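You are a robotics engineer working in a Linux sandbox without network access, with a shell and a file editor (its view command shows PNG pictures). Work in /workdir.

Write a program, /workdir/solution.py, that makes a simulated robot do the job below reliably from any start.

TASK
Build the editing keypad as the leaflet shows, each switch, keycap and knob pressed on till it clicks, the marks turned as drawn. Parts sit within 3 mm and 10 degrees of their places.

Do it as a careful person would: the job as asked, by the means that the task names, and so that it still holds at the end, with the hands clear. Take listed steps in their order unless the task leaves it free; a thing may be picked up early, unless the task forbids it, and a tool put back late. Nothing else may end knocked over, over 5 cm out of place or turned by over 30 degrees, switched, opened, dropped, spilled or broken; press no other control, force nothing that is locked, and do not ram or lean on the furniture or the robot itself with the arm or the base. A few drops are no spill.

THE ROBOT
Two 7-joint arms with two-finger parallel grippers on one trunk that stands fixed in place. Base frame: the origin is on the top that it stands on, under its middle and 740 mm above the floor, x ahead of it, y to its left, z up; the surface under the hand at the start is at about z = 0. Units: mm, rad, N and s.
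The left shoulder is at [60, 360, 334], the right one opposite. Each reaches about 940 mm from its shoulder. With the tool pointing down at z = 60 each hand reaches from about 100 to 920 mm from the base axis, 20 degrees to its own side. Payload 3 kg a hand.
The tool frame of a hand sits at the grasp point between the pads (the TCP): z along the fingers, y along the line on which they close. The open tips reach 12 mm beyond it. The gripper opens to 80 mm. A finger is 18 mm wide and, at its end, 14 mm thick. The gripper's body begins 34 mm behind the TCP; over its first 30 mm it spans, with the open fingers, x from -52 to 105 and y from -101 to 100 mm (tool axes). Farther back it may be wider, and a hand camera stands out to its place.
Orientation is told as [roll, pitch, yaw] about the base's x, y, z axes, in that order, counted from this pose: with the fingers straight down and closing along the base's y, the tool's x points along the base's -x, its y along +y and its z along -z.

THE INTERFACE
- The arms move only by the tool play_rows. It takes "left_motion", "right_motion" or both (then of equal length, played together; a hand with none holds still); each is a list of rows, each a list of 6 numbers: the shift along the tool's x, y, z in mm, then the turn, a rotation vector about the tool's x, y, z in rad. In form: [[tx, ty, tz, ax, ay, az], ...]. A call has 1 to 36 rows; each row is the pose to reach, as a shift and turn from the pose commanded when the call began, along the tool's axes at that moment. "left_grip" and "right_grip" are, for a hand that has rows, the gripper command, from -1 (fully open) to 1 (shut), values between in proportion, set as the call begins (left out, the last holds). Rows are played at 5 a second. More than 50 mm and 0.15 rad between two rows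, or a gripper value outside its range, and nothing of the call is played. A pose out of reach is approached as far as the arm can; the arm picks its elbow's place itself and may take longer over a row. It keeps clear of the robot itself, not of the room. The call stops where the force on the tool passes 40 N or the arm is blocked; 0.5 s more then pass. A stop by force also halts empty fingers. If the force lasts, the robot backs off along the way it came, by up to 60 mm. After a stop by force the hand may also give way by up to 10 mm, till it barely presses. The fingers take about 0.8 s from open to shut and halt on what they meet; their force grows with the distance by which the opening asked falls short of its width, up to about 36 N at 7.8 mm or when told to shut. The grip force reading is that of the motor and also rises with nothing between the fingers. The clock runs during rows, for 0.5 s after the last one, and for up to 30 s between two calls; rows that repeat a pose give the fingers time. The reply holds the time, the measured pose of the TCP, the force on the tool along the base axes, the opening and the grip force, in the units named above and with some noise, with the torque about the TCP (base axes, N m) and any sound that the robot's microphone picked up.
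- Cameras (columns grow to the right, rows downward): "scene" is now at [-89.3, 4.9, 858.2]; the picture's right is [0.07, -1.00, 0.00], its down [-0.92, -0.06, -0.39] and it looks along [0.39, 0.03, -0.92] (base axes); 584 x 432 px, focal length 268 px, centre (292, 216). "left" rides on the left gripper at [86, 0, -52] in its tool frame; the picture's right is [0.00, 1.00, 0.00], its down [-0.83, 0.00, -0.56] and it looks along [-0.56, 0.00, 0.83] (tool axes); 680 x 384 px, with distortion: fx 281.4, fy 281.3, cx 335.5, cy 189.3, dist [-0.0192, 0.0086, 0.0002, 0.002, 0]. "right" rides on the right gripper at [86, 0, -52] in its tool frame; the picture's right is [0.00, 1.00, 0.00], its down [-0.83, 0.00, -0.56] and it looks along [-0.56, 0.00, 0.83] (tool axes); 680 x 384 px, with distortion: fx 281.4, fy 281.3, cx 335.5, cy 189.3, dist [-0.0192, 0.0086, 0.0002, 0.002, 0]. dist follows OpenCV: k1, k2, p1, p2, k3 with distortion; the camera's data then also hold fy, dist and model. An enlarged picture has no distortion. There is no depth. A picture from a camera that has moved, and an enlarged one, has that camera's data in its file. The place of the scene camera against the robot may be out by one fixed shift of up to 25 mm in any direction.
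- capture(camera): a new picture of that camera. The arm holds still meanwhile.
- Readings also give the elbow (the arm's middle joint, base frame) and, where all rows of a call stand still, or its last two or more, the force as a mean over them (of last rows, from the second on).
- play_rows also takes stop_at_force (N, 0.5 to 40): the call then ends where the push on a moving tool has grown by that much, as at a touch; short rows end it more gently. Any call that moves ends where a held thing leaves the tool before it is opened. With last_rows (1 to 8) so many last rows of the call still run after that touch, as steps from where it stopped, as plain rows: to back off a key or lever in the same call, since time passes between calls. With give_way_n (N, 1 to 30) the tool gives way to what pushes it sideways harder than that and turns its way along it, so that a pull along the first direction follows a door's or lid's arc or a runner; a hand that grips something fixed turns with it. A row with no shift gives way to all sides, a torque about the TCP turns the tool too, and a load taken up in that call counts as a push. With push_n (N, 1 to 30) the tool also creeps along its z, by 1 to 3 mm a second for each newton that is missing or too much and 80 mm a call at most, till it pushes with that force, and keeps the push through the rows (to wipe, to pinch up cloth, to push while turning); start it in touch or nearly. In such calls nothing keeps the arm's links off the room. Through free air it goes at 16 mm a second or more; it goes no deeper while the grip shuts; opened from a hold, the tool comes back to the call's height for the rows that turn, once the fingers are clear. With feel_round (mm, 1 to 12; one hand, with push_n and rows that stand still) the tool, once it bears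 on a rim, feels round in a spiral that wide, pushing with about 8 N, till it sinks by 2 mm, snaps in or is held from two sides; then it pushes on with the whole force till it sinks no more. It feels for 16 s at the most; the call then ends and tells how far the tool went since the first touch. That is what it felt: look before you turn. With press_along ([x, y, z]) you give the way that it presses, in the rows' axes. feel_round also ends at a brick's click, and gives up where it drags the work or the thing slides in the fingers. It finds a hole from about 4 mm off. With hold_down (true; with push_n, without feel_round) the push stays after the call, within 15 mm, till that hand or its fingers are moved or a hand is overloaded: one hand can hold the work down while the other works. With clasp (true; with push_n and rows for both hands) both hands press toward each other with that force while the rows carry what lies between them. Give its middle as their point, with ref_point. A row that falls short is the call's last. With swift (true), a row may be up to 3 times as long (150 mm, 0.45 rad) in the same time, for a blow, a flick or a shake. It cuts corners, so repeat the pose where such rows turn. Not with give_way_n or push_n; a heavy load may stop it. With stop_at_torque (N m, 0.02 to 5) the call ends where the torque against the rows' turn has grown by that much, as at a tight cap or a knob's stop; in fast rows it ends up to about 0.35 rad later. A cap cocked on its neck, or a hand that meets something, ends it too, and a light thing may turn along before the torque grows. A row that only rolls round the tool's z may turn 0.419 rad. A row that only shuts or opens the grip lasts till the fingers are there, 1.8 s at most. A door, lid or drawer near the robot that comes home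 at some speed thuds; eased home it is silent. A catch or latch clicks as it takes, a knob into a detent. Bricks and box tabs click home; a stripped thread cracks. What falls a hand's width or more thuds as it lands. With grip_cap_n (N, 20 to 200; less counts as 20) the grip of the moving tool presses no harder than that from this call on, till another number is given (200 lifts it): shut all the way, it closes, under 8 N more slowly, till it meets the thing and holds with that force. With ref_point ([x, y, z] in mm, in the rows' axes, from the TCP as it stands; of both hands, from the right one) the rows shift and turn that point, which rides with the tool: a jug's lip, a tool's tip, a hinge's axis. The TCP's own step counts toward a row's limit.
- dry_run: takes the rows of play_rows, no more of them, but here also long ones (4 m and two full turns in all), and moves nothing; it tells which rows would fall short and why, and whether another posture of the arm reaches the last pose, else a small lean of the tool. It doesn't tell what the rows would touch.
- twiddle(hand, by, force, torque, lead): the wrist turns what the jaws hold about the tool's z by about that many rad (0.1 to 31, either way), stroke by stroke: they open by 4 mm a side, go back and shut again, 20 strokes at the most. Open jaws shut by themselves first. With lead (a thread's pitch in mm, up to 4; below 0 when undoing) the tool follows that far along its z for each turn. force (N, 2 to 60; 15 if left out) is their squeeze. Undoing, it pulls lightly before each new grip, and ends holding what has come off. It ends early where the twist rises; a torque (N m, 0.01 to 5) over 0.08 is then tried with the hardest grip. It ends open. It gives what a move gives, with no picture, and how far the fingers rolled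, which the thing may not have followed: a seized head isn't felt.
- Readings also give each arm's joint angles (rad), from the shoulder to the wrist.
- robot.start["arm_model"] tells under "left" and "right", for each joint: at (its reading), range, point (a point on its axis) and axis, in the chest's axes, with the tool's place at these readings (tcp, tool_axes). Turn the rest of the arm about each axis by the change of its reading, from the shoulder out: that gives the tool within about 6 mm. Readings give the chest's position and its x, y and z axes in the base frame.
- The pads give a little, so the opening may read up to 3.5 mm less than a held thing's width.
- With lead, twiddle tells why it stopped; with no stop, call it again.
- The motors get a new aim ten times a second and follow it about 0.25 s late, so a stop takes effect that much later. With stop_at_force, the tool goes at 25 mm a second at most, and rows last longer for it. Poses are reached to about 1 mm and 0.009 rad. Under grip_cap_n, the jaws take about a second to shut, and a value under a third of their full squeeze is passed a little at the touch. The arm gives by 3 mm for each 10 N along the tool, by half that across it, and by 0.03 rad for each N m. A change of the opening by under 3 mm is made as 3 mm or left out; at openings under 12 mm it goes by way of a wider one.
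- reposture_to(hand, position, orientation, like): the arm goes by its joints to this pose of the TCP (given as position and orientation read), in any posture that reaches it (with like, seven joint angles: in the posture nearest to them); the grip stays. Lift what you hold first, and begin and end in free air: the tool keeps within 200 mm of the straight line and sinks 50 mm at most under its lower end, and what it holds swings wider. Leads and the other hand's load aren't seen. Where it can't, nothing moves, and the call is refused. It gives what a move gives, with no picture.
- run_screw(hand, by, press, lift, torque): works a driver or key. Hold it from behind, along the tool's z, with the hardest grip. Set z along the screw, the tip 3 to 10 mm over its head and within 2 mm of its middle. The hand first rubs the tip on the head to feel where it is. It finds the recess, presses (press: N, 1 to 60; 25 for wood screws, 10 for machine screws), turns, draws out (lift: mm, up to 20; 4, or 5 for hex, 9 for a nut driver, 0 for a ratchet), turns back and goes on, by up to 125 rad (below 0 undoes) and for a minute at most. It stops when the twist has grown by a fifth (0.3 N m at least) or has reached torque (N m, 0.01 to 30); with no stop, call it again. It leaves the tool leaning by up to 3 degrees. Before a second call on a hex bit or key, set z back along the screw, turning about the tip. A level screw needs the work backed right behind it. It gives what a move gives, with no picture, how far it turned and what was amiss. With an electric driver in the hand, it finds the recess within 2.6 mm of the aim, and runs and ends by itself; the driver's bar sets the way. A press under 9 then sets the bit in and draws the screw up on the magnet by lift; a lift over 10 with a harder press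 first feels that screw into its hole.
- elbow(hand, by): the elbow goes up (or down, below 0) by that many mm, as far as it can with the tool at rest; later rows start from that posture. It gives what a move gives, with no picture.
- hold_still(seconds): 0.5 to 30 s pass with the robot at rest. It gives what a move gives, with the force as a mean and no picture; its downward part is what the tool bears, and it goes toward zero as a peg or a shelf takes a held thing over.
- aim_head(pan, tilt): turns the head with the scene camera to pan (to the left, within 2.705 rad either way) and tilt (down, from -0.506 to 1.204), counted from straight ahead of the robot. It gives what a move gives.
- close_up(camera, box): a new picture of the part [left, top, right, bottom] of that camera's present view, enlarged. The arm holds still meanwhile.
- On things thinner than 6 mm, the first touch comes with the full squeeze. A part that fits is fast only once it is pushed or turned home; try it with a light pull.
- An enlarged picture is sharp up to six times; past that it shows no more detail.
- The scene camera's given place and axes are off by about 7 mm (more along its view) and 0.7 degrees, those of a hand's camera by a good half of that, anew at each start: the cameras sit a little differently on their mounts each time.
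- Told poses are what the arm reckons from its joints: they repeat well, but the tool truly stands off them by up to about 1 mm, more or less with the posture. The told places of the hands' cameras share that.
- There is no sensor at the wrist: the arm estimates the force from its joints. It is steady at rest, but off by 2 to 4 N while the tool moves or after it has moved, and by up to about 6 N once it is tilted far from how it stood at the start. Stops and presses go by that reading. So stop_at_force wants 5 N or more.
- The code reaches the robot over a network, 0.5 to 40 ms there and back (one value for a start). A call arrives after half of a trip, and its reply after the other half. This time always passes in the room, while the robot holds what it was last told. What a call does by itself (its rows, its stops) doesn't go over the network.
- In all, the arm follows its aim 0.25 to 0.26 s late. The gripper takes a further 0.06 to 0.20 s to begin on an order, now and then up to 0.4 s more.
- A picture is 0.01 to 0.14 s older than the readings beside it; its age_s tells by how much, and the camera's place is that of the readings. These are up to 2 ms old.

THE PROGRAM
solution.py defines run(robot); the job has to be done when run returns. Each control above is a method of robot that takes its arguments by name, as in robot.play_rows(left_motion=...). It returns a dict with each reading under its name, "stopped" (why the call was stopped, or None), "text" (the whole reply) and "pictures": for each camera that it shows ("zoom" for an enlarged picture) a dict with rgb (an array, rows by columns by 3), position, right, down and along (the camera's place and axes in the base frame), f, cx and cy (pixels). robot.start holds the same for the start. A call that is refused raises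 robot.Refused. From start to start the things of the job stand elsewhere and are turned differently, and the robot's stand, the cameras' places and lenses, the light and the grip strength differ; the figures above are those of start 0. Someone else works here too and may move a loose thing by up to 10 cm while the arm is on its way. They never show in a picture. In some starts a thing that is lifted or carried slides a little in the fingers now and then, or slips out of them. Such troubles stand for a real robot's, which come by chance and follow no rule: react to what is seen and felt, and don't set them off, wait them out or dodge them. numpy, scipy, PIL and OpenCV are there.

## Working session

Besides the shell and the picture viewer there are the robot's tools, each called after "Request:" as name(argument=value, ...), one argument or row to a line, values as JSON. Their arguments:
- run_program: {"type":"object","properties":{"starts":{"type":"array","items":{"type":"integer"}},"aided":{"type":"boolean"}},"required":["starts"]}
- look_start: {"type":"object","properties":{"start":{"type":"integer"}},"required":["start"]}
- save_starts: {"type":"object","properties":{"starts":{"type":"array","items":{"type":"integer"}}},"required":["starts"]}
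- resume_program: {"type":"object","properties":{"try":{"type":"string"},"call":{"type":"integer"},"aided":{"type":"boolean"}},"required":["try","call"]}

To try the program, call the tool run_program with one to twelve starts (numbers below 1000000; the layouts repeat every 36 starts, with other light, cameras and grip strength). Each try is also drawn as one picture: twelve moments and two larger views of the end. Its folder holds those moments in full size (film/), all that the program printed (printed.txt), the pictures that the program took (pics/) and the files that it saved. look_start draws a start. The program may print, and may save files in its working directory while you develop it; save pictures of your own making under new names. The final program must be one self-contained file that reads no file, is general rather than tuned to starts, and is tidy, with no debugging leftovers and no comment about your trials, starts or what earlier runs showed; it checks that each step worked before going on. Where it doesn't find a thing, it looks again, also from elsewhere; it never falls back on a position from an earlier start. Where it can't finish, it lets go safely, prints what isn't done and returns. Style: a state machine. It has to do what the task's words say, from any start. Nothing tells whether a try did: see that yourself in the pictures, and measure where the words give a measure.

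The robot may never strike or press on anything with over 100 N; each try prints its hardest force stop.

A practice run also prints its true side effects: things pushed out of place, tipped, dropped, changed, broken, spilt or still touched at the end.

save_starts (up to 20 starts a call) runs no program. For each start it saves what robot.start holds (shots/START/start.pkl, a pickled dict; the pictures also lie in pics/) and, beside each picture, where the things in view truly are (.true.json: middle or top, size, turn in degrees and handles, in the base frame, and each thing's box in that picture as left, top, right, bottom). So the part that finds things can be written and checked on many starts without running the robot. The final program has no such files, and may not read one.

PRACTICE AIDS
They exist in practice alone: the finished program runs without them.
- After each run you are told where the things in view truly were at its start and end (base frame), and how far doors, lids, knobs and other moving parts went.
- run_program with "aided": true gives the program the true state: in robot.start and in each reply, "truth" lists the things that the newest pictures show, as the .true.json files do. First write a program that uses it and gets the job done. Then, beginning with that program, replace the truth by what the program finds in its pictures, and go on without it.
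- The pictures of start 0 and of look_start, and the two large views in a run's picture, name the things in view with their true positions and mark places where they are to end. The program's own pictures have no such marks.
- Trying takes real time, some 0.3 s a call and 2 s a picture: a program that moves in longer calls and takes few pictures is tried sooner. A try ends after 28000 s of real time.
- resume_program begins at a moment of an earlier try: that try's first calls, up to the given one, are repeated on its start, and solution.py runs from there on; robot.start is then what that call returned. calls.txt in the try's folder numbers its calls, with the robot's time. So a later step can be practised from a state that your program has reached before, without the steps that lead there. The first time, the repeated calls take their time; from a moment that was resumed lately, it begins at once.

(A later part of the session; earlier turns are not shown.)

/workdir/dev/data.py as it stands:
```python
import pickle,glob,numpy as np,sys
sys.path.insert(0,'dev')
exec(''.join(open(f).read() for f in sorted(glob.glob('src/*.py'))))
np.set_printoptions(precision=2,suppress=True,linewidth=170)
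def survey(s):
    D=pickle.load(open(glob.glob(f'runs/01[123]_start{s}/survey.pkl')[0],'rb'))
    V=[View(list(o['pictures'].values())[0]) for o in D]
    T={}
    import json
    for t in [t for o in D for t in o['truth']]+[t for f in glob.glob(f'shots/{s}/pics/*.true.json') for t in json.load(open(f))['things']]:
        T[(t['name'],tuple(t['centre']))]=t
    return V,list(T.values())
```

```bash
cd /workdir && cat src/75_crew.py src/80_builder.py
```

```text
# ---------------------------------------------------------------- looking round

HAND_LEEWAY = np.array([4, 4, 7, 0.01, 0.01, 0.01, 10, 10, 1.0, 0.002, 0.002, 0.05])
SCENE_LEEWAY = np.array([20, 20, 20, 0.012, 0.012, 0.012, 0.01, 0.01, 0.01, 1e-5, 1e-5, 1e-5])
HIDDEN_ZONE = np.array([220.0, 400.0, 0.0])  # the left shoulder stands between this and the scene camera


class Crew:
    """The two arms, of which one works while the other is parked, and the looks that they take at the bench."""

    def __init__(self, robot):
        self.robot = robot
        self.arms = [Arm(robot, "left"), Arm(robot, "right")]
        self.bench = Bench([arm.shoulder for arm in self.arms])
        self.planners = {arm: Planner(arm, self.bench) for arm in self.arms}
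        self.arm, self.scene_fix = None, np.zeros(6)

    @property
    def planner(self):
        return self.planners[self.arm]

    def arms_for(self, point):
        """The working arm first, and alone while it holds something; else the one at the handier distance."""
        arms = [self.arm] if self.arm and self.arm.holding else self.arms
        return sorted(arms, key=lambda arm: (arm is not self.arm, abs(np.linalg.norm(arm.shoulder - point[:2]) - 430)))

    def go(self, goal, **options):
        """Brings the working arm over a stance; tells whether it got there."""
        way = self.planner.way(goal)
        return bool(way) and self.arm.move(*way, rest=1, **options)

    def go_ready(self):
        """Brings the working arm to the middle of the table, with its elbow up."""
        arm = self.arm
        arm.rise()
        havens = arm.ready, np.r_[arm.ready[:3], arm.at[3:]], arm.porch(arm.bearing(arm.at), arm.at[3], arm.ready[2])
        if not any(self.go(at) for at in havens):
            arm.move(at_level(arm.at, arm.ready[2]))
        arm.reposture(arm.ready)

    def use(self, arm):
        """Parks the working arm and brings in this one, or none; tells whether there is one fit for work."""
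        if self.arm and (arm is not self.arm or arm.slouches):
            self.go_ready()
        if arm is not self.arm:
            if self.arm:
                self.arm.reposture(self.arm.park)
            self.arm = arm
            if arm:
                arm.reposture(arm.ready)
        return bool(arm) and (arm.calibrated or self.calibrate_hand() or self.calibrate_hand())

    def scene(self, box=None):
        if box is None:
            return View(self.robot.capture(camera="scene")["pictures"]["scene"], self.scene_fix)
        return View(self.robot.close_up(camera="scene", box=box)["pictures"]["zoom"], self.scene_fix)

    def views_of(self, point, height, margin, count):
        """Up to `count` pictures of `margin` mm round a point, from different sides and this high over it."""
        for arm in self.arms_for(point):
            for at in self.planners[arm].viewpoints(point, point[2] + height):
                if count and self.use(arm) and self.go(at, opening=None if arm.holding else 80):
                    count -= 1
                    yield arm.look([point], margin)

    def measure_case(self, view, height=1.0, tilt=0.002):
        """Finds the case in a picture, where it was or else, if it shows whole, anywhere near.
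        Returns the pose at which it shows."""
        shape, case = case_shape(self.bench.slots), self.bench.case
        found = fit_case(view, shape, [case], height, tilt)
        if not found:
            guesses = [guess for guess in guess_case(view, case.p, (110, 110)) if shows_sockets(view, guess)]
            found = fit_case(view, shape, guesses, height, tilt)
        if found:
            log("    case", found.p, float(np.degrees(found.yaw)), found.p - case.p)  #DBG
            self.bench.case = Pose.flat(*found.p, found.yaw)
        return found

    def look_at_case(self):
        return any(self.measure_case(view) for view in self.views_of(self.bench.case.p, 170, 300, 4))

    def calibrate_hand(self):
        """Looks at the case from several stances to learn how the working hand's camera sits.
        What the first pass over the pictures has learnt helps the second to find the case in all of them."""
        arm, bench, views = self.arm, self.bench, []
        for z, yaw, pitch in ((160, 0, 0), (100, 1.5, 0), (90, 0, 0.5), (110, 0, -0.35), (150, -1.5, 0), (90, -2.9, 0)):
            yaw = arm.bearing(bench.case.p) + arm.sign * yaw
            offsets = np.vstack([(0, 0), disc(45, 8), disc(90, 8)])
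            stances = [stance((*bench.case.p[:2] + offset, z), yaw, pitch) for offset in offsets]
            if arm.slouches:
                self.go_ready()
            if any(self.go(at) for at in self.planner.easiest(stances)[:3]):
                views.append(arm.look())
        case = bench.case
        for scatter in (60, 6):
            sightings = [(view, self.measure_case(view, 5.0, 0.01)) for view in views]
            sightings = [(view, seen) for view, seen in sightings if seen]
            if len(sightings) > 2:
                poses = [seen for _, seen in sightings]
                case = min(poses, key=lambda pose: sum(apart(pose, other) for other in poses))
                sightings = [(view, seen) for view, seen in sightings if apart(case, seen) < scatter]
            level = Pose.flat(*case.p[:2], 0, case.yaw)
            fixed = len(sightings) > 2 and calibrate(sightings, case_shape(bench.slots), level, HAND_LEEWAY)
            arm.fix, case = fixed or (arm.fix, level)
            log("    fix", arm.side, len(sightings), arm.fix[:3], np.degrees(arm.fix[3:]), case.p, float(np.degrees(case.yaw)), float(np.degrees(case.tilt)), bool(fixed))  #DBG
            bench.case, arm.calibrated = Pose.flat(*case.p, case.yaw), arm.fix.any()
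            for view in views:
                view.camera = view.told.nudged(arm.fix)
        return arm.calibrated

    def calibrate_hands(self):
        """Gives each hand's camera its first calibration, which works best while there is little on the case."""
        for arm in self.arms_for(self.bench.case.p):
            if not arm.fix.any():
                self.use(arm)

    def scan_table(self):
        """Goes over the table piece by piece with the scene camera, taking in the standing parts.
        Returns the places where others may lie."""
        self.use(None)
        bench, whole, size = self.bench, self.scene(), np.array([104, 77])
        self.measure_case(self.scene(zoom_box(whole, bench.case(at_height(CASE_RIM, PLATE_Z)), 60)))
        corners = whole.project(at_height(rectangle(-30, 600, -460, 600), 0))
        low, high = np.maximum(corners.min(0), 0), np.minimum(corners.max(0), whole.size)
        views = [self.scene([int(value) for value in (*corner, *corner + size)])
                 for corner in grid(low, high - size, size - 12)]
        for view in views:
            bench.note(view, *footprint(view))
        log("    parts", [(part.kind.name[:5], *map(int, part.pose.p[:2])) for part in bench.parts], [kind.name for kind in bench.missing()])  #DBG
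        return [suspect for view in views for suspect in bench.suspects(view, *footprint(view), 4.0)]

    def scan_round(self, point, height, half, count):
        """Like scan_table, round one point and with the hands' cameras."""
        suspects = []
        for view in self.views_of(point, height, half, count):
            self.bench.note(view, point, (half, half))
            if not self.bench.missing():
                return []
            suspects += self.bench.suspects(view, point, (half, half))
        return suspects

    def scans(self, lost_at, sure):
        """The suspects of one scan after another, the most promising scans first."""
        self.look_at_case()
        yield [(1.0, lost_at)] * sure
        yield self.scan_round(lost_at, 135, 140, 1)
        yield self.scan_round(self.bench.case((0, 0, PLATE_Z)), 100, 120, 3)
        yield self.scan_table()
        spots = at_height(grid((40, -380), (480, 520), 150), 0)
        for spot in [HIDDEN_ZONE] + sorted(spots, key=lambda spot: np.linalg.norm(spot - lost_at)):
            yield self.scan_round(spot, 135, 120, 1)

    def examine(self, point, poorest):
        """Looks closely at a suspect place and takes in what lies there; tells whether that was a missing part."""
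        bench, lack, views, odd = self.bench, len(self.bench.missing()), [], []
        near = point + grid((-21, -21, -15), (21, 21, 21), 3)
        for view in self.views_of(point, 85, 38, 3):
            bench.note(view, point, (25, 25))
            if len(bench.missing()) < lack:
                return True
            odd.append(bench.oddness(view, point, 50, 1.5).at(near))
            log("      odd", odd[-1].max())  #DBG
            view.screens += bench.solids()
            views.append(view)
        if len(views) < 2:
            return False
        parts, kinds = [], {kind.group: kind for kind in bench.missing()}.values()
        # What lies squarely on a slot hardly looks odd, as its outline is much like that of what is under it.
        for centre in [near[np.sum(odd, 0).argmax()]] + [point] * bool(point[2] > PLATE_Z):
            middles = bench.vacant(centre + grid((-9, -9, -9), (9, 9, 9), 1))
            parts += [find_fallen(views, centre, middles, kind) for kind in kinds if len(middles)]
        log("      examined", point, centre, [(part.kind.name, part.middle, round(part.bottom, 1), round(np.degrees(np.arccos(part.pose.R[2, 2]))), round(part.score, 2)) for part in parts])  #DBG
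        parts = [part for part in parts if part.score > poorest and bench.supports(part)]
        if parts:
            bench.add([max(parts, key=lambda part: part.score)])
        return bool(parts)

    def hunt(self, lost_at, sure, faintest, poorest):
        """Looks for the missing parts till one turns up; tells whether one did. It starts at `lost_at`,
        and with a close look if it is `sure` of that place."""
        lack, examined = len(self.bench.missing()), []
        for suspects in self.scans(lost_at, sure):
            if len(self.bench.missing()) < lack:
                return True
            suspects = sorted(suspects, key=lambda suspect: -suspect[0])
            log("    suspects", [(round(s, 2), *map(int, p)) for s, p in suspects[:6]])  #DBG
            for strength, point in suspects[:5]:
                if strength > faintest and all(np.linalg.norm(point - other) > 18 for other in examined):
                    examined.append(point)
                    if self.examine(point, poorest):
                        return True
        return False


# ---------------------------------------------------------------- the state machine

IN_HAND = np.array([1.5, 1.5, 1.0, 0.015, 0.015, 0.05])
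# For the first and the later searches: the faintest suspect that is followed up, and the poorest fit that is believed.
STANDARDS = ((0.15, 0.7), (0.08, 0.6), (0.04, 0.48))
PATIENCE = 24  # how many plans in a row may fail to fill a slot


class Builder(Crew):
    """Each state does one step, checks it, and returns the next state."""

    def __init__(self, robot):
        super().__init__(robot)
        self.job, self.fresh, self.clue = None, [], (HIDDEN_ZONE, False)
        self.plans, self.searches, self.surveys = 0, 0, 0

    def run(self):
        state = self.clear_view
        while state:
            log(state.__name__, max(arm.time for arm in self.arms))  #DBG
            if max(arm.time for arm in self.arms) > TIME_CAP and state == self.choose: state = self.finish  #DBG
            try:
                state = state()
            except self.robot.Refused as refusal:
                print("The robot refused a call:", refusal)
                state = None if state == self.finish else self.finish
        undone = [slot.name for slot in self.bench.empty_slots()]
        print("Not done: " + ", ".join(undone) if undone else "The keypad is built.")

    def setback(self, at, state):
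        self.planner.setbacks.append(at)
        return state

    # ---- getting to know the bench

    def clear_view(self):
        """Draws the hands back over the leaflet's top and parks them out of the scene camera's way,
        the left one clear of the wall beside the table."""
        left, right = self.arms
        self.plans += 1
        if not all(arm.draw_back(LEAFLET_HEIGHT + TIPS + 17) for arm in self.arms):
            return self.clear_view if self.plans < 4 else None
        self.plans = 0
        right.reposture(right.park)
        self.robot.aim_head(pan=0.0, tilt=1.2)
        self.bench.right_edge = find_edge(self.scene())
        left.park[1] = min(left.park[1], self.bench.right_edge + TABLE_WIDTH - 75)
        left.reposture(left.park)
        return self.find_case

    def find_case(self):
        """Finds the case with the scene camera and then with a hand's, and learns from it how both sit."""
        self.use(None)
        self.plans += 1
        bench, whole, shape = self.bench, self.scene(), case_shape(self.bench.slots)
        bench.leaflet = find_leaflet(whole) or bench.leaflet
        for guess in guess_case(whole, np.array([280.0, 60.0]), (220, 360)):
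            bench.case, box = guess, zoom_box(whole, guess(at_height(CASE_RIM, PLATE_Z)), 15)
            before = fit_case(self.scene(box), shape, [guess], 20.0)
            if (before or self.plans > 1) and self.look_at_case():
                break
        else:
            return self.find_case if self.plans < 4 else self.finish
        self.use(None)
        close = self.scene(box)
        after = before and fit_case(close, shape, [before], 20.0)
        fixed = after and apart(before, after) < 2 and calibrate([(close, after)], shape, bench.case, SCENE_LEEWAY)
        if not fixed or np.linalg.norm(fixed[0][:3]) > 50:
            return self.find_case if self.plans < 4 else self.survey
        self.scene_fix = fixed[0]
        whole = self.scene()
        bench.right_edge, leaflet = find_edge(whole), find_leaflet(whole)
        if leaflet:
            bench.leaflet, bench.leaflet_margin = leaflet, 9.0
        log("    scene", bench.right_edge, self.scene_fix[:3], np.degrees(self.scene_fix[3:]), "leaflet", leaflet and (leaflet.p, float(np.degrees(leaflet.yaw))))  #DBG
        return self.survey

    def survey(self):
        """Looks the whole table over, and forgets what was thought to be there or to be out of reach."""
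        self.surveys, self.searches = self.surveys + 1, 0
        self.bench.parts, self.bench.daring = [], 2.0 * self.surveys
        self.calibrate_hands()
        self.scan_table()
        for planner in self.planners.values():
            planner.setbacks.clear()
        return self.choose

    def search(self):
        """Looks for the missing parts. One that turns out to sit in its slot only needs a push."""
        bench, known = self.bench, list(self.bench.parts)
        self.searches = 0 if self.hunt(*self.clue, *STANDARDS[self.searches]) else self.searches + 1
        self.clue = (self.clue[0], False)
< truncated lines 289-315 >
...""
        @functools.lru_cache(None)
        def standing_at(x, y, yaw):
            steps = self.steps_left(part, Pose.flat(x, y, 0, yaw))
            return 6 * steps if steps < bound else np.inf

        return lambda pose: standing_at(*pose.p[:2].round(), round(pose.yaw, 1)) if pose.R[2, 2] > 0.98 else 0

    def shifts(self, parts, cases=(), to_fit=False):
        """The choices of moving one of these parts to a free spot; if that is `to_fit` it, to a better one."""
        for part in parts:
            drawback = self.drawback(part, max(1, self.steps_left(part, part.pose)) if to_fit else 3)
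            yield functools.partial(Planner.shifting, part=part, spots=self.bench.free_spots(part, cases),
                                    drawback=drawback)

    def slides(self, places):
        """The choices of sliding the case to one of these places that is in reach, or of clearing its way."""
        bench = self.bench
        for margin in (20, 5):
            targets = (case for case in places if self.in_reach(bench.empty_slots(), case, margin))
            for target in sorted(itertools.islice(targets, 10), key=lambda case: len(bench.in_the_way(case))):
                if bench.in_the_way(target):
                    yield from self.shifts(bench.in_the_way(target), [target])
                else:
                    yield functools.partial(Planner.sliding, target=target)

    def clearings(self, part):
        """The choices that make room for a hand at a part: moving other parts aside, or else the case."""
        def leaves_room(case, points):
            return min(clearances(points, [(KEYPAD_BODY, case)])) > 0

        bench, planners = self.bench, self.planners.values()
        ways = (sweep(grip.at, grip.gape, True) for grip in part_grips(part)
                if any(planner.reaches(grip.at) for planner in planners) and bench.hand_room(grip.at, grip.gape) > 0)
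        ways = [points[points[:, 2] < 66] for points in ways if bench.fixed_room(points) > 0]
        log("    stuck", part.kind.name, part.middle, len(ways))  #DBG
        blockers = [bench.blockers(points, part) for points in ways if leaves_room(bench.case, points)]
        yield from self.shifts(min(filter(None, blockers), key=len, default=[]))
        if part.bottom < 3 and len(blockers) < 0.7 * len(ways):
            ways = ways[::len(ways) // 12 + 1]
            yield from self.slides([case for case in bench.case_places()
                                    if all(leaves_room(case, points) for points in ways)])

    def choices(self):
        """What could be done next, the most pressing first, each as a function that gives a planner's jobs."""
        bench = self.bench
        slots = [slot for slot in bench.next_slots() if self.in_reach([slot], bench.case)]
        fallen = [part for part in bench.parts if not part.standing]
        wanted = [part for part in bench.parts if part.standing and any(slot.kind is part.kind for slot in slots)]
        yield from self.shifts(fallen + bench.neighbours(fallen))
        if not self.in_reach(bench.empty_slots(), bench.case):
            yield from self.slides(list(bench.case_places()))
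        yield functools.partial(Planner.fitting, parts=wanted, slots=slots)
        yield from self.shifts(wanted, to_fit=True)
        yield from self.shifts(bench.neighbours(wanted))
        for part in fallen + wanted:
            yield from self.clearings(part)

    def choose(self):
        """Picks the next job and the arm for it."""
        bench = self.bench
        self.plans += 1
        if not bench.empty_slots() or self.plans > PATIENCE:
            return self.finish
        if bench.missing() and self.searches < len(STANDARDS) and all(part.standing for part in bench.parts):
            return self.search
        for choice in self.choices():
            costs = {arm: job.cost + 0.7 * (arm is not self.arm) for arm in self.arms_for(bench.case.p)
                     for job in itertools.islice(choice(self.planners[arm]), 1)}
            for arm in sorted(costs, key=costs.get):
                self.job = self.use(arm) and self.planner.first_possible(choice(self.planner))
                if self.job:
                    log("  JOB", arm.side, self.job.part.kind.name if self.job.part else "case", self.job.grip.at, "->", self.job.slot and self.job.slot.name, self.job.goal, len(self.job.way))  #DBG
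                    return self.approach if self.job.part else self.slide
        return self.survey if self.surveys < 4 else self.finish

    # ---- moving things

    def close_on(self, grip):
        """Lowers the fingers round a thing and shuts them; tells whether they hold it."""
        arm = self.arm
        if not (arm.move(backed(grip.at, 24), step=15) and arm.creep(grip.at, (10, 0), (1.2, 1.2, 0.5))):
            if arm.pose.p[2] - grip.at[2] > 2:
                return False
            arm.move(at_level(arm.at, arm.pose.p[2] + 0.7))
        arm.grip(0)
        log("    gripped", arm.pose.p[2] - grip.at[2], arm.width)  #DBG
        return arm.holding and 0.65 * grip.width < arm.width < grip.opening - 3

    def release(self, height=CARRY):
        self.arm.grip(self.job.grip.opening)
        self.arm.rise(height)

    def slide(self):
        """Takes the case by its shafts and slides it over the table."""
        arm, job, before = self.arm, self.job, self.bench.case
        there = arm.move(*job.way, rest=1, opening=job.grip.gape) and self.measure_case(arm.look())
        if there and apart(before, self.bench.case) > 3:
            return self.choose
        if there and self.close_on(job.grip):
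            arm.move(raised(arm.at, 1.5))
            arm.move(raised(job.goal, 1.5), rest=1, step=5, stop_at_force=18)
            arm.touch_down(job.goal[2] + 0.5)
            moved = arm.pose @ pose_of(job.grip.at).inverse() @ before
            self.bench.case = Pose.flat(*moved.p[:2], before.p[2], moved.yaw)
        self.release(90)
        self.look_at_case()
        for each in self.arms:
            each.calibrated = False
        self.calibrate_hands()
        return self.setback(job.grip.at, self.choose)

    def approach(self):
        """Goes over the part and looks whether it is still there."""
        arm, job, bench, part, planned = self.arm, self.job, self.bench, self.job.part, self.job.grip.at
        if not arm.move(*job.way, rest=1, opening=job.grip.gape):
            return self.setback(job.grip.at, self.choose)
        found = part.standing and bench.recognise(arm.look([part.middle], 32), part)
        if found:
            log("    seen", found.pose.p - part.pose.p, found.score)  #DBG
            job.follow(found)
        elif part.standing and part not in self.fresh:
            log("    not there")  #DBG
            return self.lose
        for at in (job.grip.at, planned):
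            if apart(pose_of(at), pose_of(job.grip.at), 10) < 2 and not arm.trouble([at]):
                job.grip.at = at
                if bench.room(at, job.grip.gape, job.part) > -1:
                    return self.take
        return self.setback(planned, self.choose)

    def take(self):
        arm, job = self.arm, self.job
        if not self.close_on(job.grip):
            self.release()
            return self.lose
        job.held = arm.pose.inverse() @ job.part.pose
        job.held.p[1] = job.grip.holding(job.part.pose).p[1]
        self.bench.forget(job.part)
        return self.carry

    def lose(self):
        """The part isn't where it was thought to be, and the ones next to it may have been moved as well."""
        for part in [self.job.part] + self.bench.neighbours([self.job.part]):
            self.bench.forget(part)
        self.clue = (self.job.part.middle, True)
        return self.setback(self.job.grip.at, self.choose)

    def carry(self):
        arm, job = self.arm, self.job
        if arm.rise(hover(arm.at)[2]) and (arm.slouches or not self.planner.way(job.goal)):
            self.go_ready()
        if arm.stopped or not self.go(job.goal, step=25) or not arm.holding:
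            return self.mishap
        return self.aim if job.slot else self.set_down

    def mishap(self):
        """The part has left the fingers, or can't be brought to its goal."""
        arm, job = self.arm, self.job
        arm.move(arm.at, rest=2)
        log("    MISHAP", arm.width, arm.pose.p)  #DBG
        if not arm.holding:
            self.clue = (arm.pose.p * (1, 1, 0), False)
            arm.move(at_level(arm.at, max(100, arm.at[2])))
            return self.choose
        self.planner.setbacks.append(job.goal)
        job.slot, job.tries = None, job.tries + 1
        if job.tries > 9:
            job.goal = at_level(arm.at, job.grip.at[2])
            return self.set_down
        spots, drawback = self.bench.free_spots(job.part), self.drawback(job.part)
        goals = self.planner.landings(job.part, job.held, job.grip.opening, job.goal[4], spots, drawback)
        job.goal = next((goal for goal in goals if self.planner.way(goal)), job.grip.at)
        return self.carry

    def set_down(self):
        """Lowers the part till it touches, lets go and looks how it stands."""
        arm, job = self.arm, self.job
        if arm.creep(job.goal, (6,), 3.0):
            arm.touch_down(job.goal[2] - 0.3)
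        if arm.pose.p[2] > job.goal[2] + 9 and job.tries < 9:
            return self.mishap
        middle = (arm.pose @ job.held)(job.part.kind.middle)
        self.release()
        self.fresh = self.bench.note(arm.look([middle], 32), middle, (40, 40))
        self.clue = self.clue if self.fresh else (middle, True)
        log("    set down", middle, [(part.kind.name, part.pose.p) for part in self.fresh])  #DBG
        return self.choose

    # ---- fitting a part

    def aim(self):
        """Measures how the part sits in the fingers and where its slot is, and brings the two together."""
        arm, job, slot, kind = self.arm, self.job, self.job.slot, self.job.slot.kind
        view = arm.look([arm.pose(job.held.p) + 6 * UP], 15)
        pose, edges = fit([view], kind.shape, view.tool @ job.held, IN_HAND, (2.5, 1.2, 0.6, 0.5))
        held = view.tool.inverse() @ pose
        log("    held", held.p - job.held.p, np.degrees(job.held.step_to(held)[3:]), agreement(edges, pose, kind is not KNOB), agreement(edges, pose, False), held.p)  #DBG
        if likeness(kind, pose, edges) < 0.67 or pose.tilt > 0.08 or abs(held.p[0]) > 4:
            return self.mishap
        view = arm.look()
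        view.screens.append((kind.body, pose))
        if not (self.measure_case(view) or job.case_seen):
            job.case_seen = self.look_at_case()
            return self.carry if job.case_seen and arm.holding else self.mishap
        case, job.case_seen, job.tries = self.bench.case, False, job.tries + 1
        yaw = arm.pose.yaw + wrap(case.yaw - (pose if kind.period else arm.pose).yaw, kind.period or np.pi)
        job.goal = stance(case((*slot.home.p[:2], slot.rim)) - tool_pose((0, 0, 0), yaw)(held.p), yaw)
        if job.tries > 5 or self.bench.room(job.goal, job.grip.opening) < -0.5 or arm.trouble([job.goal]):
            return self.mishap
        if apart(pose_of(hover(job.goal)), arm.pose) > 15:
            return self.carry
        job.held = held
        if not arm.move(raised(job.goal, 9), step=15):
            return self.mishap
        arm.creep(job.goal, (6, 4, 2), (0.45, 0.45, 1.0), held.p)
        return self.press if arm.holding and arm.pose.p[2] < job.goal[2] + 4 else self.mishap

    def press(self):
        """Sets the part on its slot with a light touch, rubs it into the opening if need be, and pushes.
        The fingers meet the plate before a switch is home, so that is only started here."""
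        arm, job, slot = self.arm, self.job, self.job.slot
        rim, partly = job.goal[2], slot.kind is SWITCH
        depth = min(2.6, job.held.p[2] - TIPS - 0.6) if partly else slot.rim - slot.home.p[2] + 1.5

        def entered():
            return arm.clicked or arm.pose.p[2] < rim - depth

        arm.clicked = False
        arm.touch_down(rim - 5)
        log("    touch", rim - arm.pose.p[2], arm.clicked, depth)  #DBG
        for radius, force in ((0, 22), (1.2, 25), (2.3, 28), (3.4, 31)):
            if (radius or partly) and arm.holding and not entered():
                arm.circle(min(rim - min(depth + 2, 4), arm.pose.p[2] - 1), radius)
                log("    circle", rim - arm.pose.p[2], arm.clicked, arm.force, arm.pose.p[:2] - job.goal[:2])  #DBG
            if not partly and arm.holding and not entered() and arm.pose.p[2] < rim - 1.1:
                arm.touch_down(rim - depth - 0.55 * force, force)
                log("    push", rim - arm.pose.p[2], arm.clicked, arm.force)  #DBG
        if not entered():
            job.tries += 1
            return self.aim if arm.rise(hover(job.goal)[2]) and arm.holding else self.mishap
        job.goal[:2] = arm.pose.p[:2]
        if not arm.clicked:
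            arm.move(at_level(job.goal, arm.pose.p[2] + 0.6))
        self.release(CARRY if arm.clicked else rim + slot.kind.top - slot.kind.tips + 2)
        return self.check if arm.clicked else self.push_home

    def push_home(self):
        """Pushes on top of the part with the shut fingers till it clicks."""
        arm, job, slot = self.arm, self.job, self.job.slot
        home = self.bench.case.p[2] + slot.home.p[2] + slot.kind.top + TIPS
        arm.clicked = False
        arm.move(at_level(job.goal, home + 6), step=15)
        arm.grip(0)
        for force in (22, 32):
            if not arm.clicked:
                arm.touch_down(home - 14, force)
                log("    home", arm.pose.p[2] - home, arm.clicked, arm.force)  #DBG
                level = arm.pose.p[2]
                arm.rise(home + 3)
        arm.move(at_level(arm.at, CARRY + 10), rest=1, opening=job.grip.opening)
        if arm.clicked or level < home + 0.7:
            return self.check
        self.clue = (self.bench.middle_of(slot), True)
        return self.choose

    def check(self):
        """Looks whether the part sits in its slot as the leaflet shows. In doubt, it finds the case anew
        and looks from other sides."""
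        bench, slot = self.bench, self.job.slot
        slot.filled = True
        if not bench.shows(self.arm.look([bench.middle_of(slot)], 20), slot):
            views = self.views_of(bench.middle_of(slot), 85, 20, 3) if self.look_at_case() else []
            slot.filled, self.clue = any(bench.shows(view, slot) for view in views), (bench.middle_of(slot), True)
        self.plans = 0 if slot.filled else self.plans
        return self.choose

    def finish(self):
        """Puts down whatever is still held and takes the hands away."""
        arm = self.arm
        if arm and arm.holding:
            self.go(self.job.grip.at)
            arm.touch_down(self.job.grip.at[2])
            self.release()
        self.use(None)
        return None


def run(robot):
    Builder(robot).run()
```

```bash
cd /workdir && cat src/60_bench.py src/20_kit.py; cat dev/runs.py
```

```text
# ---------------------------------------------------------------- the bench

ARM_FOOT = prism(np.vstack([disc(75), rectangle(-155, 9, -96, 96)]), -1, SHOULDER_Z)
MAST = prism(disc(52), -1, 800)
# The robot keeps its hands out of a barrel round the base of each arm: heights, and the radius at each.
KEEP_OUT = (15, 33, 70, 130), (80, 96, 97, 91)


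def clearances(points, things):
    """By how much the points clear each of these low (solid, pose) pairs."""
    low = points[points[:, 2] < 66]
    for body, pose in things:
        near = low[np.linalg.norm(low - pose(body.middle), axis=1) < body.radius + 3]
        yield body.gap(pose.inverse()(near)) - 0.7 if len(near) else np.inf


class Bench:
    """What is known of the things on the table, and how much room they leave."""

    def __init__(self, shoulders):
        self.slots, self.parts, self.case, self.leaflet = make_slots(), [], None, None
        self.feet = [(ARM_FOOT, np.r_[shoulder, 0]) for shoulder in shoulders] + [(MAST, np.zeros(3))]
        self.posts = [(shoulder, 100.0) for shoulder in shoulders] + [(np.zeros(2), 50.0)]
        self.barrels = [shoulder + (6.5, -6 * np.sign(shoulder[1])) for shoulder in shoulders]
        self.leaflet_margin, self.right_edge = 45.0, TABLE_AREA[0, 1]
        self.daring = 0.0  # how far into the barrels a hand may try to reach

    @property
    def wall(self):
        return self.leaflet.p[0] + LEAFLET_DEPTH if self.leaflet else TABLE_AREA[1, 0]

    def keypad(self):
        """The case and all that is on it, as (solid, pose) pairs."""
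        return ([(body, self.case) for body in (CASE_BODY, *SHAFT_BODIES)]
                + [(slot.kind.body, self.case @ slot.home) for slot in self.slots if slot.filled])

    def screens(self):
        return self.keypad() + [(LEAFLET_BODY, self.leaflet)] * bool(self.leaflet)

    def solids(self):
        """All known things, as (solid, pose) pairs; the case itself comes first."""
        return self.screens() + [(part.kind.body, part.pose) for part in self.parts]

    def vacant(self, points):
        """Those of the points that could be the middle of a part."""
        gaps = [solid.gaps(pose.inverse()(points)) for solid, pose in self.solids() if solid not in SHAFT_BODIES]
        return points[np.min(gaps + [points[:, 2]], 0) > 1.5]

    def supports(self, part):
        """Whether there is something under a part that it can rest on."""
        over_case = CASE_BODY.gap(self.case.inverse()([part.middle * (1, 1, 0) + UP])) < 8
        return -2.5 < part.bottom < (46 if over_case else 3)

    def middle_of(self, slot):
        return (self.case @ slot.home)(slot.kind.middle)

    def sits_in(self, part, slot):
        off = np.abs(part.pose.p - self.case(slot.home.p))
        return part.kind is slot.kind and part.pose.R[2, 2] > 0.98 and np.all(off < (6, 6, 2))

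    def shows(self, view, slot):
        """Whether a view shows the part of a slot in its place, with its mark turned the right way."""
        marks, home = slot.kind.shape.marks, self.case @ slot.home
        pose, edges = fit([view], Shape([], marks) if marks else slot.kind.shape, home,
                          np.array([2, 2, 0.05, 1e-5, 1e-5, 0.1]), (4, 2, 1, 0.5))
        log("    after", home.step_to(pose)[:3], float(np.degrees(home.step_to(pose)[5])), agreement(edges, pose, bool(marks)))  #DBG
        return agreement(edges, pose, bool(marks)) > 0.6 and apart(home, pose, 20) < 5

    def oddness(self, view, centre, half, slack):
        eye = self.case.inverse()(view.camera.p)
        walls = [wall for wall in CASE_WALLS if (eye - wall.middle)[:2] @ wall.middle[:2] > 0]
        known = self.solids()[1:] + [(detail, self.case) for detail in walls + CASE_DETAILS]
        return Oddness(view, centre, half, known, slack)

    def suspects(self, view, centre, half, slack=2.0):
        """(strength, point) wherever the view shows what may be an unknown part, on the table or on the case."""
        points = at_height(grid(centre[:2] - half, centre[:2] + half, 4), 8)
        points = points[self.on_table(points)]
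        points[CASE_BODY.gaps(self.case.inverse()(points)) < 0, 2] += PLATE_Z + 2
        points = points[~view.hidden(points, [(CASE_BODY, self.case)])]
        strengths, found = self.oddness(view, np.r_[centre[:2], 8], np.add(half, 25), slack).at(points), []
        while len(points) and strengths.max() > 0.03:
            found.append((strengths.max(), points[strengths.argmax()]))
            strengths[np.linalg.norm(points - found[-1][1], axis=1) < 25] = 0
        return found + self.covered(view)

    def covered(self, view):
        """(strength, point) at each socket where the view fails to show the hole, or the mark of what sits in it."""
        shape = case_shape(self.slots)
        case = view.inside(view.project(self.case.p)) and fit_case(view, shape, [self.case], 2.0, 0.005)
        if not case:
            return []
        edges = Edges(view, shape, case)
        edges.measure(case, 0.8)
        marks = [edges.marked & edges.in_view & np.all(np.abs(edges.points[:, :2] - spot) < 10, 1) for spot in SOCKETS]
        return [(0.7 - edges.support(case, mark), case(edges.points[mark].mean(0) + 6 * UP))
                for mark in marks if mark.sum() > 11]

    def add(self, found):
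        """Takes in new sightings. They replace what was known at their places, and of the same keycap."""
        def outdates(new, old):
            return np.linalg.norm(old.middle - new.middle) < 14 or new.kind is old.kind and new.kind in KEYCAPS

        self.parts = found + [old for old in self.parts if not any(outdates(new, old) for new in found)]

    def forget(self, part):
        self.parts = [other for other in self.parts if other is not part]

    def note(self, view, centre, half):
        """Takes in the standing parts that a view shows within `half` of `centre`, and returns them."""
        found = [part for part in find_parts(view, centre, half) if self.on_table(part.pose.p)
                 and not view.hidden(part.pose([(0, 0, part.kind.face)]), self.screens() + view.screens, 3.0)[0]]
        self.add(found)
        return found

    def recognise(self, view, part):
        """A standing part as a view shows it now, or None if it is gone."""
        found = [new for new in self.note(view, part.middle, (45, 45))
                 if new.kind is part.kind and np.linalg.norm(new.middle - part.middle) < 14]
        if not found:
            pose, edges = fit([view], part.kind.shape, part.pose, reaches=(2.5, 1.2, 0.6, 0.5))
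            found = [new for new in [Part(part.kind, pose, likeness(part.kind, pose, edges))] if borne_out(new, view)]
            self.add(found)
        return found[0] if found else None

    def on_table(self, points):
        """Which of the points lie over the table, and not over the robot."""
        points = points[..., :2]
        low, high = (TABLE_AREA[0, 0], self.right_edge + 20), (self.wall - 20, self.right_edge + TABLE_WIDTH - 60)
        return np.all([np.all((points > low) & (points < high), -1)]
                      + [np.linalg.norm(points - post, axis=-1) > 0.9 * radius for post, radius in self.posts], 0)

    def fixed_room(self, points):
        """By how much the points clear the table, the robot, the leaflet and the walls behind and to the left."""
        gaps = [points[:, 2].min(), self.right_edge + TABLE_WIDTH + 50 - points[:, 1].max()]
        gaps += [foot.gap(points - place) for foot, place in self.feet]
        radii = np.interp(points[:, 2], *KEEP_OUT) - self.daring
        gaps += [(np.linalg.norm(points[:, :2] - barrel, axis=1) - radii).min() for barrel in self.barrels]
        if self.leaflet:
            gaps.append(LEAFLET_BODY.gap(self.leaflet.inverse()(points)) - self.leaflet_margin)
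            gaps.append(self.wall - points[:, 0].max() - self.leaflet_margin)
        return min(gaps)

    def hand_room(self, at, opening):
        """By how much the hand in a stance clears the fixed things."""
        return self.fixed_room(pose_of(at)(hand_points(opening)))

    def room(self, at, opening, spare=None):
        """By how much the hand clears everything in a stance and on its way down to it. With a part to `spare`,
        that doesn't count, and there has to be nothing else between the fingers."""
        gap = self.hand_room(at, opening)
        if gap < -1:
            return gap
        points = sweep(at, opening, bool(spare))
        things = self.keypad() + [(part.kind.body, part.pose) for part in self.parts if part is not spare]
        return min(self.fixed_room(points), *clearances(points, things))

    def blockers(self, points, spare):
        """The loose parts, but for one to `spare`, that any of these points would meet."""
        others = [part for part in self.parts if part is not spare]
        gaps = clearances(points, [(part.kind.body, part.pose) for part in others])
        return [part for part, gap in zip(others, gaps) if gap < 0]

    def free_spots(self, spare, cases=()):
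        """Places for a part; first those with plenty of room round them and in easy reach of both arms.
        `cases` are further poses of the case to keep away from."""
        spots = grid((180, -340), (440, 480), 10)
        gaps = [(np.linalg.norm(spots - post, axis=1) - 2 * radius - 120) / 4 for post, radius in self.posts]
        gaps.append(8 - np.maximum(np.abs(spots[:, 1] - 20) - 280, 0) / 8)
        gaps += [np.linalg.norm(spots - part.middle[:2], axis=1) - 48 for part in self.parts + [spare]]
        gaps += [CASE_BODY.gaps(case.inverse()(at_height(spots, 1))) - 60 for case in (self.case, *cases)]
        if self.leaflet:
            gaps.append(LEAFLET_BODY.gaps(self.leaflet.inverse()(at_height(spots, 1))) - 85)
        merit = np.minimum(np.min(gaps, 0), 8) - 0.02 * np.linalg.norm(spots - spare.middle[:2], axis=1)
        chosen = []
        while len(chosen) < 24 and len(spots):
            chosen.append(spots[merit.argmax()])
            others = np.linalg.norm(spots - chosen[-1], axis=1) > 55
            spots, merit = spots[others], merit[others]
        return chosen

    def neighbours(self, parts):
        return [other for other in self.parts
                if other not in parts and any(np.linalg.norm(other.middle - part.middle) < 45 for part in parts)]

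    def case_places(self):
        """Other poses on the table that the case could be slid to, the least different first."""
        steps = grid((-90, -90, -0.45), (90, 90, 0.45), (15, 15, 0.15))
        for x, y, yaw in sorted(steps, key=lambda step: np.linalg.norm(step * (1, 1, 100)))[1:]:
            case = Pose.flat(*self.case.p + (x, y, 0), self.case.yaw + yaw)
            if self.fixed_room(case(at_height(grid(-CASE_HALF, CASE_HALF, 20), PLATE_Z))) > 10:
                yield case

    def in_the_way(self, case):
        """The loose parts that the case would meet on its way to this pose."""
        step = self.case.step_to(case)
        poses = [self.case.nudged(share * step) for share in (0.25, 0.5, 0.75, 1)]
        middles = np.reshape([part.middle for part in self.parts], (-1, 3))
        now, *later = (CASE_BODY.gaps(pose.inverse()(middles)) for pose in [self.case] + poses)
        return list(itertools.compress(self.parts, np.min(later, 0) < np.minimum(now - 1, 20)))

    def empty_slots(self):
        return [slot for slot in self.slots if not slot.filled]

    def next_slots(self):
        """The empty slots of the first step of the leaflet that isn't done."""
        empty = self.empty_slots()
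        return [slot for slot in empty if slot.kind.group == empty[0].kind.group]

    def missing(self):
        """The kinds of the parts that are needed and not known, one entry for each such part."""
        needed = collections.Counter(slot.kind for slot in self.empty_slots())
        return list((needed - collections.Counter(part.kind for part in self.parts)).elements())
# ---------------------------------------------------------------- the kit

DARKER, LIGHTER, TEALER, ANY = np.full(3, -0.58), np.full(3, 0.58), np.array([-0.95, -0.2, -0.2]), np.zeros(3)


class Shape:
    """What a camera sees of a thing: convex solids; flat marks, each a counter-clockwise outline with
    the way the colour changes on entering it (`contrast` is that for the solids); and covers, solids that
    only hide what lies behind them. A shape that is `turned` looks the same from all round its z axis."""

    def __init__(self, solids=(), marks=(), covers=(), spacing=0.5, contrast=ANY, turned=False):
        self.solids, self.marks, self.covers = list(solids), list(marks), list(covers)
        self.spacing, self.contrast, self.turned = spacing, contrast, turned


class Kind:
    """A kind of part: its shape, the turn after which it looks the same, and the colours of body and mark."""

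    def __init__(self, name, group, shape, period, colours):
        self.name, self.group, self.shape, self.period = name, group, shape, period
        self.colours = np.array(colours, float)
        self.face, self.top, self.width, self.tips = SIZES[group]
        self.points, self.middle = np.vstack([solid.points for solid in shape.solids]), self.top / 2 * UP
        self.blank = shape if group == "switch" else Shape(shape.solids, [UNDERSIDES[group]], turned=shape.turned)
        self.body = prism(square(self.width / 2) if period else disc(self.width / 2, 16), 0, self.top)


# Heights over the underside of a part's marked face and its top, its width, and where the finger tips hold it.
SIZES = {"switch": (12.0, 15.7, 15.7, 3.3), "keycap": (10.8, 10.8, 18.3, 0.8), "knob": (17.8, 17.8, 22.4, 4.0)}
UNDERSIDES = {"keycap": (at_height(square(2.2)[::-1], 0), DARKER), "knob": (at_height(disc(3.2, 12)[::-1], 0), DARKER)}
WHITE, INK = (255, 255, 255), (45, 43, 43)


def keycap(name, colours, quarters, *marks):
    skirt = rounded(9.15, 1.2)
    body = Solid((skirt, 0), (skirt, 3.35), (rounded(7.6, 1.8), 10), (rounded(6.8, 1.3), 10.5))
    contrast = LIGHTER if colours[1] is WHITE else DARKER
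    shape = Shape([body], [(at_height(np.array(mark, float), 10.8), contrast) for mark in marks])
    return Kind(name + " keycap", "keycap", shape, quarters * QUARTER, colours)


ARROWS = [np.array([(x, -3.22), (x + 4.93, 0), (x, 3.22)]) for x in (-4.93, 0)]
PLUS = [np.array([(4.45, -1.14), (4.45, 1.14), (1.14, 1.14)]) @ turn((0, 0, k * QUARTER))[:2, :2].T for k in range(4)]
# The keycaps in the leaflet's order, with their marks as drawn when the shafts are on the right.
KEYCAPS = [
    keycap("white", ((226, 228, 227), INK), 4, *[-arrow for arrow in ARROWS]),
    keycap("green", ((76, 148, 91), WHITE), 4, [(-3.2, -4.3), (4.5, 0), (-3.2, 4.3)]),
    keycap("yellow", ((231, 197, 72), INK), 2, rectangle(1, 3.35, -3.85, 3.85), rectangle(-3.35, -1, -3.85, 3.85)),
    keycap("black", ((52, 54, 56), WHITE), 1, square(3.43)),
    keycap("purple", ((116, 86, 157), WHITE), 4, *ARROWS),
    keycap("red", ((180, 62, 60), WHITE), 1, disc(3.93)),
    keycap("blue", ((60, 108, 183), WHITE), 1, np.vstack(PLUS)),
    keycap("pink", ((229, 150, 174), INK), 2, rectangle(-4.4, 4.4, -1.12, 1.12)),
    keycap("orange", ((218, 126, 61), INK), 1, disc(4.55, 4)),
]
SWITCH = Kind("switch", "switch", Shape(
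    [Solid((rounded(5.4, 0.4), 0), (rounded(6.9, 0.5), 1.75), (rounded(6.9, 0.5), 5.22)),
     Solid(*[(rounded(half, 0.7), z) for half, z in ((7.85, 5.22), (7.85, 6.25), (7.04, 10.3), (5.67, 11.9))]),
     prism(rectangle(-2.03, 2.03, -0.66, 0.66), 11.9, 15.7), prism(rectangle(-0.66, 0.66, -2.03, 2.03), 11.9, 15.7)],
    [(at_height(square(3.44), 11.95), TEALER)]), QUARTER, ((190, 200, 201), (40, 135, 128)))
KNOB = Kind("knob", "knob", Shape(
    [Solid((disc(10.55), 0), (disc(11.1), 1.5), (disc(11.1), 16), (disc(10.15), 17.8))], contrast=DARKER, turned=True),
    None, ((45, 47, 52), (45, 47, 52)))
KINDS = [SWITCH, KNOB] + KEYCAPS

# The case's frame lies on the table under its middle, x toward the shafts, y toward the longer row.
CASE_HALF = np.array([94.8, 52.4])
PLATE_Z, SHAFT_Z, SOCKET_PITCH = 24.0, 38.0, 25.0
SOCKETS = np.array([(-71.75 + SOCKET_PITCH * i, y) for y, count in ((21, 5), (-23, 4)) for i in range(count)], float)
SHAFTS = np.array([(67.25, 21), (67.25, -23)])
SOCKET_HALF = 7.13
CASE_RIM = rectangle(-CASE_HALF[0], CASE_HALF[0], -CASE_HALF[1], CASE_HALF[1])
CASE_BODY = prism(CASE_RIM, 0, PLATE_Z)
KEYPAD_BODY = prism(CASE_RIM * 1.04, 0, 45)  # with room for all that goes on the case
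CASE_WALLS = [prism(np.vstack([square(0.2) + CASE_RIM[k - end] for end in (0, 1)]), 0, PLATE_Z) for k in range(4)]
CASE_DETAILS = [prism(outline, PLATE_Z - 0.5, PLATE_Z) for outline in (
    *(square(SOCKET_HALF) + spot for spot in SOCKETS),
    *(square(2.5) + screw for screw in rectangle(-89, 89, -46.5, 46.5)),
    rectangle(-76, -37, -47, -40.5))]  # the maker's name
SHAFT_BODIES = [Solid((disc(6.2, 8) + spot, PLATE_Z), (disc(3.2, 8) + spot, SHAFT_Z)) for spot in SHAFTS]


class Slot:
    """The place of one part on the case. `rim` and `seat` are the heights of the part's underside
    when it first meets what it goes on, and when it has clicked home."""

    def __init__(self, name, kind, spot, rim, seat):
        self.name, self.kind, self.rim, self.home = name, kind, rim, Pose((*spot, seat))
        half = kind.width / 2 - 0.3
        self.cover = Solid((square(half) + spot, PLATE_Z), (square(half - 1.5) + spot, seat + kind.face - 0.6))
        self.filled = False


def make_slots():
    """The leaflet's steps: all switches, then all keycaps, then the knobs."""
    return ([Slot(f"switch {i + 1}", SWITCH, spot, PLATE_Z, 19.15) for i, spot in enumerate(SOCKETS)]
            + [Slot(kind.name, kind, spot, 34.9, 31.2) for kind, spot in zip(KEYCAPS, SOCKETS)]
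            + [Slot(f"knob {i + 1}", KNOB, spot, SHAFT_Z, 26.2) for i, spot in enumerate(SHAFTS)])


def case_shape(slots):
    """The case with the parts that are on it so far."""
    marks = [(at_height(CASE_RIM, PLATE_Z), ANY)]
    for spot, switch, cap in zip(SOCKETS, slots, slots[len(SOCKETS):]):
        top = cap if cap.filled else switch
        if top.filled:
            marks += [(top.home(outline), contrast) for outline, contrast in top.kind.shape.marks]
        else:
            marks.append((at_height(square(SOCKET_HALF) + spot, PLATE_Z), DARKER))
    return Shape([], marks, [slot.cover for slot in slots if slot.filled], spacing=1.2)


# The leaflet's frame lies on the table at the middle of its foot, x toward its back, where the wall is.
LEAFLET_HALF, LEAFLET_LEAN, LEAFLET_DEPTH, LEAFLET_HEIGHT = 210.0, 152.0, 192.0, 265.0
LEAFLET_RIM = np.array([(0, 1, 0), (0, -1, 0), (1, -1, 1), (1, 1, 1)]) * (LEAFLET_LEAN, LEAFLET_HALF, LEAFLET_HEIGHT)
LEAFLET = Shape([], [(LEAFLET_RIM, LIGHTER)], spacing=8.0)
LEAFLET_BODY = Solid((rectangle(0, LEAFLET_DEPTH + 30, -LEAFLET_HALF, LEAFLET_HALF), 0),
                     (rectangle(LEAFLET_LEAN, LEAFLET_DEPTH + 30, -LEAFLET_HALF, LEAFLET_HALF), LEAFLET_HEIGHT))
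exec(open('/workdir/dev/data.py').read())
import json,re
def log(*a): pass
def pics(run,t0=0,t1=1e9):
    T=[float(l.split()[1]) for l in open(f'runs/{run}/calls.txt') if l[0].isdigit() and l.split()[3] in('capture','close_up')]
    F=sorted((int(f.split('/')[-1].split('_')[0]),f) for f in glob.glob(f'runs/{run}/pics/*.png'))
    F=[f for n,f in F if n]
    return [f for t,f in zip(T,F) if t0<=t<=t1]
def load(f,fix=np.zeros(6)):
    d=json.load(open(f[:-4]+'.json')); d['rgb']=cv2.imread(f)[...,::-1]
    return View(d,fix)
def fixes(run):
    F={}
    for l in open(f'runs/{run}/log.txt'):
        if l.split()[:1]==['fix']:
            n=[float(v) for v in re.findall(r'-?\d+\.?\d*',l)]; F[l.split()[1]]=np.r_[n[1:4],np.radians(n[4:7])]
    return F
def overlay(view,shape,pose,crop=None,k=1):
    im=cv2.resize(view.image[...,::-1].astype(np.uint8),None,fx=k,fy=k,interpolation=cv2.INTER_CUBIC)
    e=Edges(view,shape,pose)
    for p,m in zip(view.project(pose(e.points)),e.marked):
        cv2.circle(im,tuple(np.round(((p+.5)*k-.5)*16).astype(int)),14,(0,255,0) if m else (0,0,255),-1,cv2.LINE_AA,4)
    if crop:
        c=(view.project(pose((0,0,6)))+.5)*k; h=crop*view.scale(pose.p)*k
        im=cv2.resize(cv2.getRectSubPix(im,(int(2*h),int(2*h)),tuple(map(float,c))),(400,400),interpolation=cv2.INTER_AREA)
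    return im
def sheet(ims,cols,out='/tmp/m.png'):
    ims=[cv2.resize(i,ims[0].shape[1::-1]) for i in ims]
    ims=list(ims)+[np.zeros_like(ims[0])]*(-len(ims)%cols)
    cv2.imwrite(out,np.vstack([np.hstack(ims[i:i+cols]) for i in range(0,len(ims),cols)]))
```

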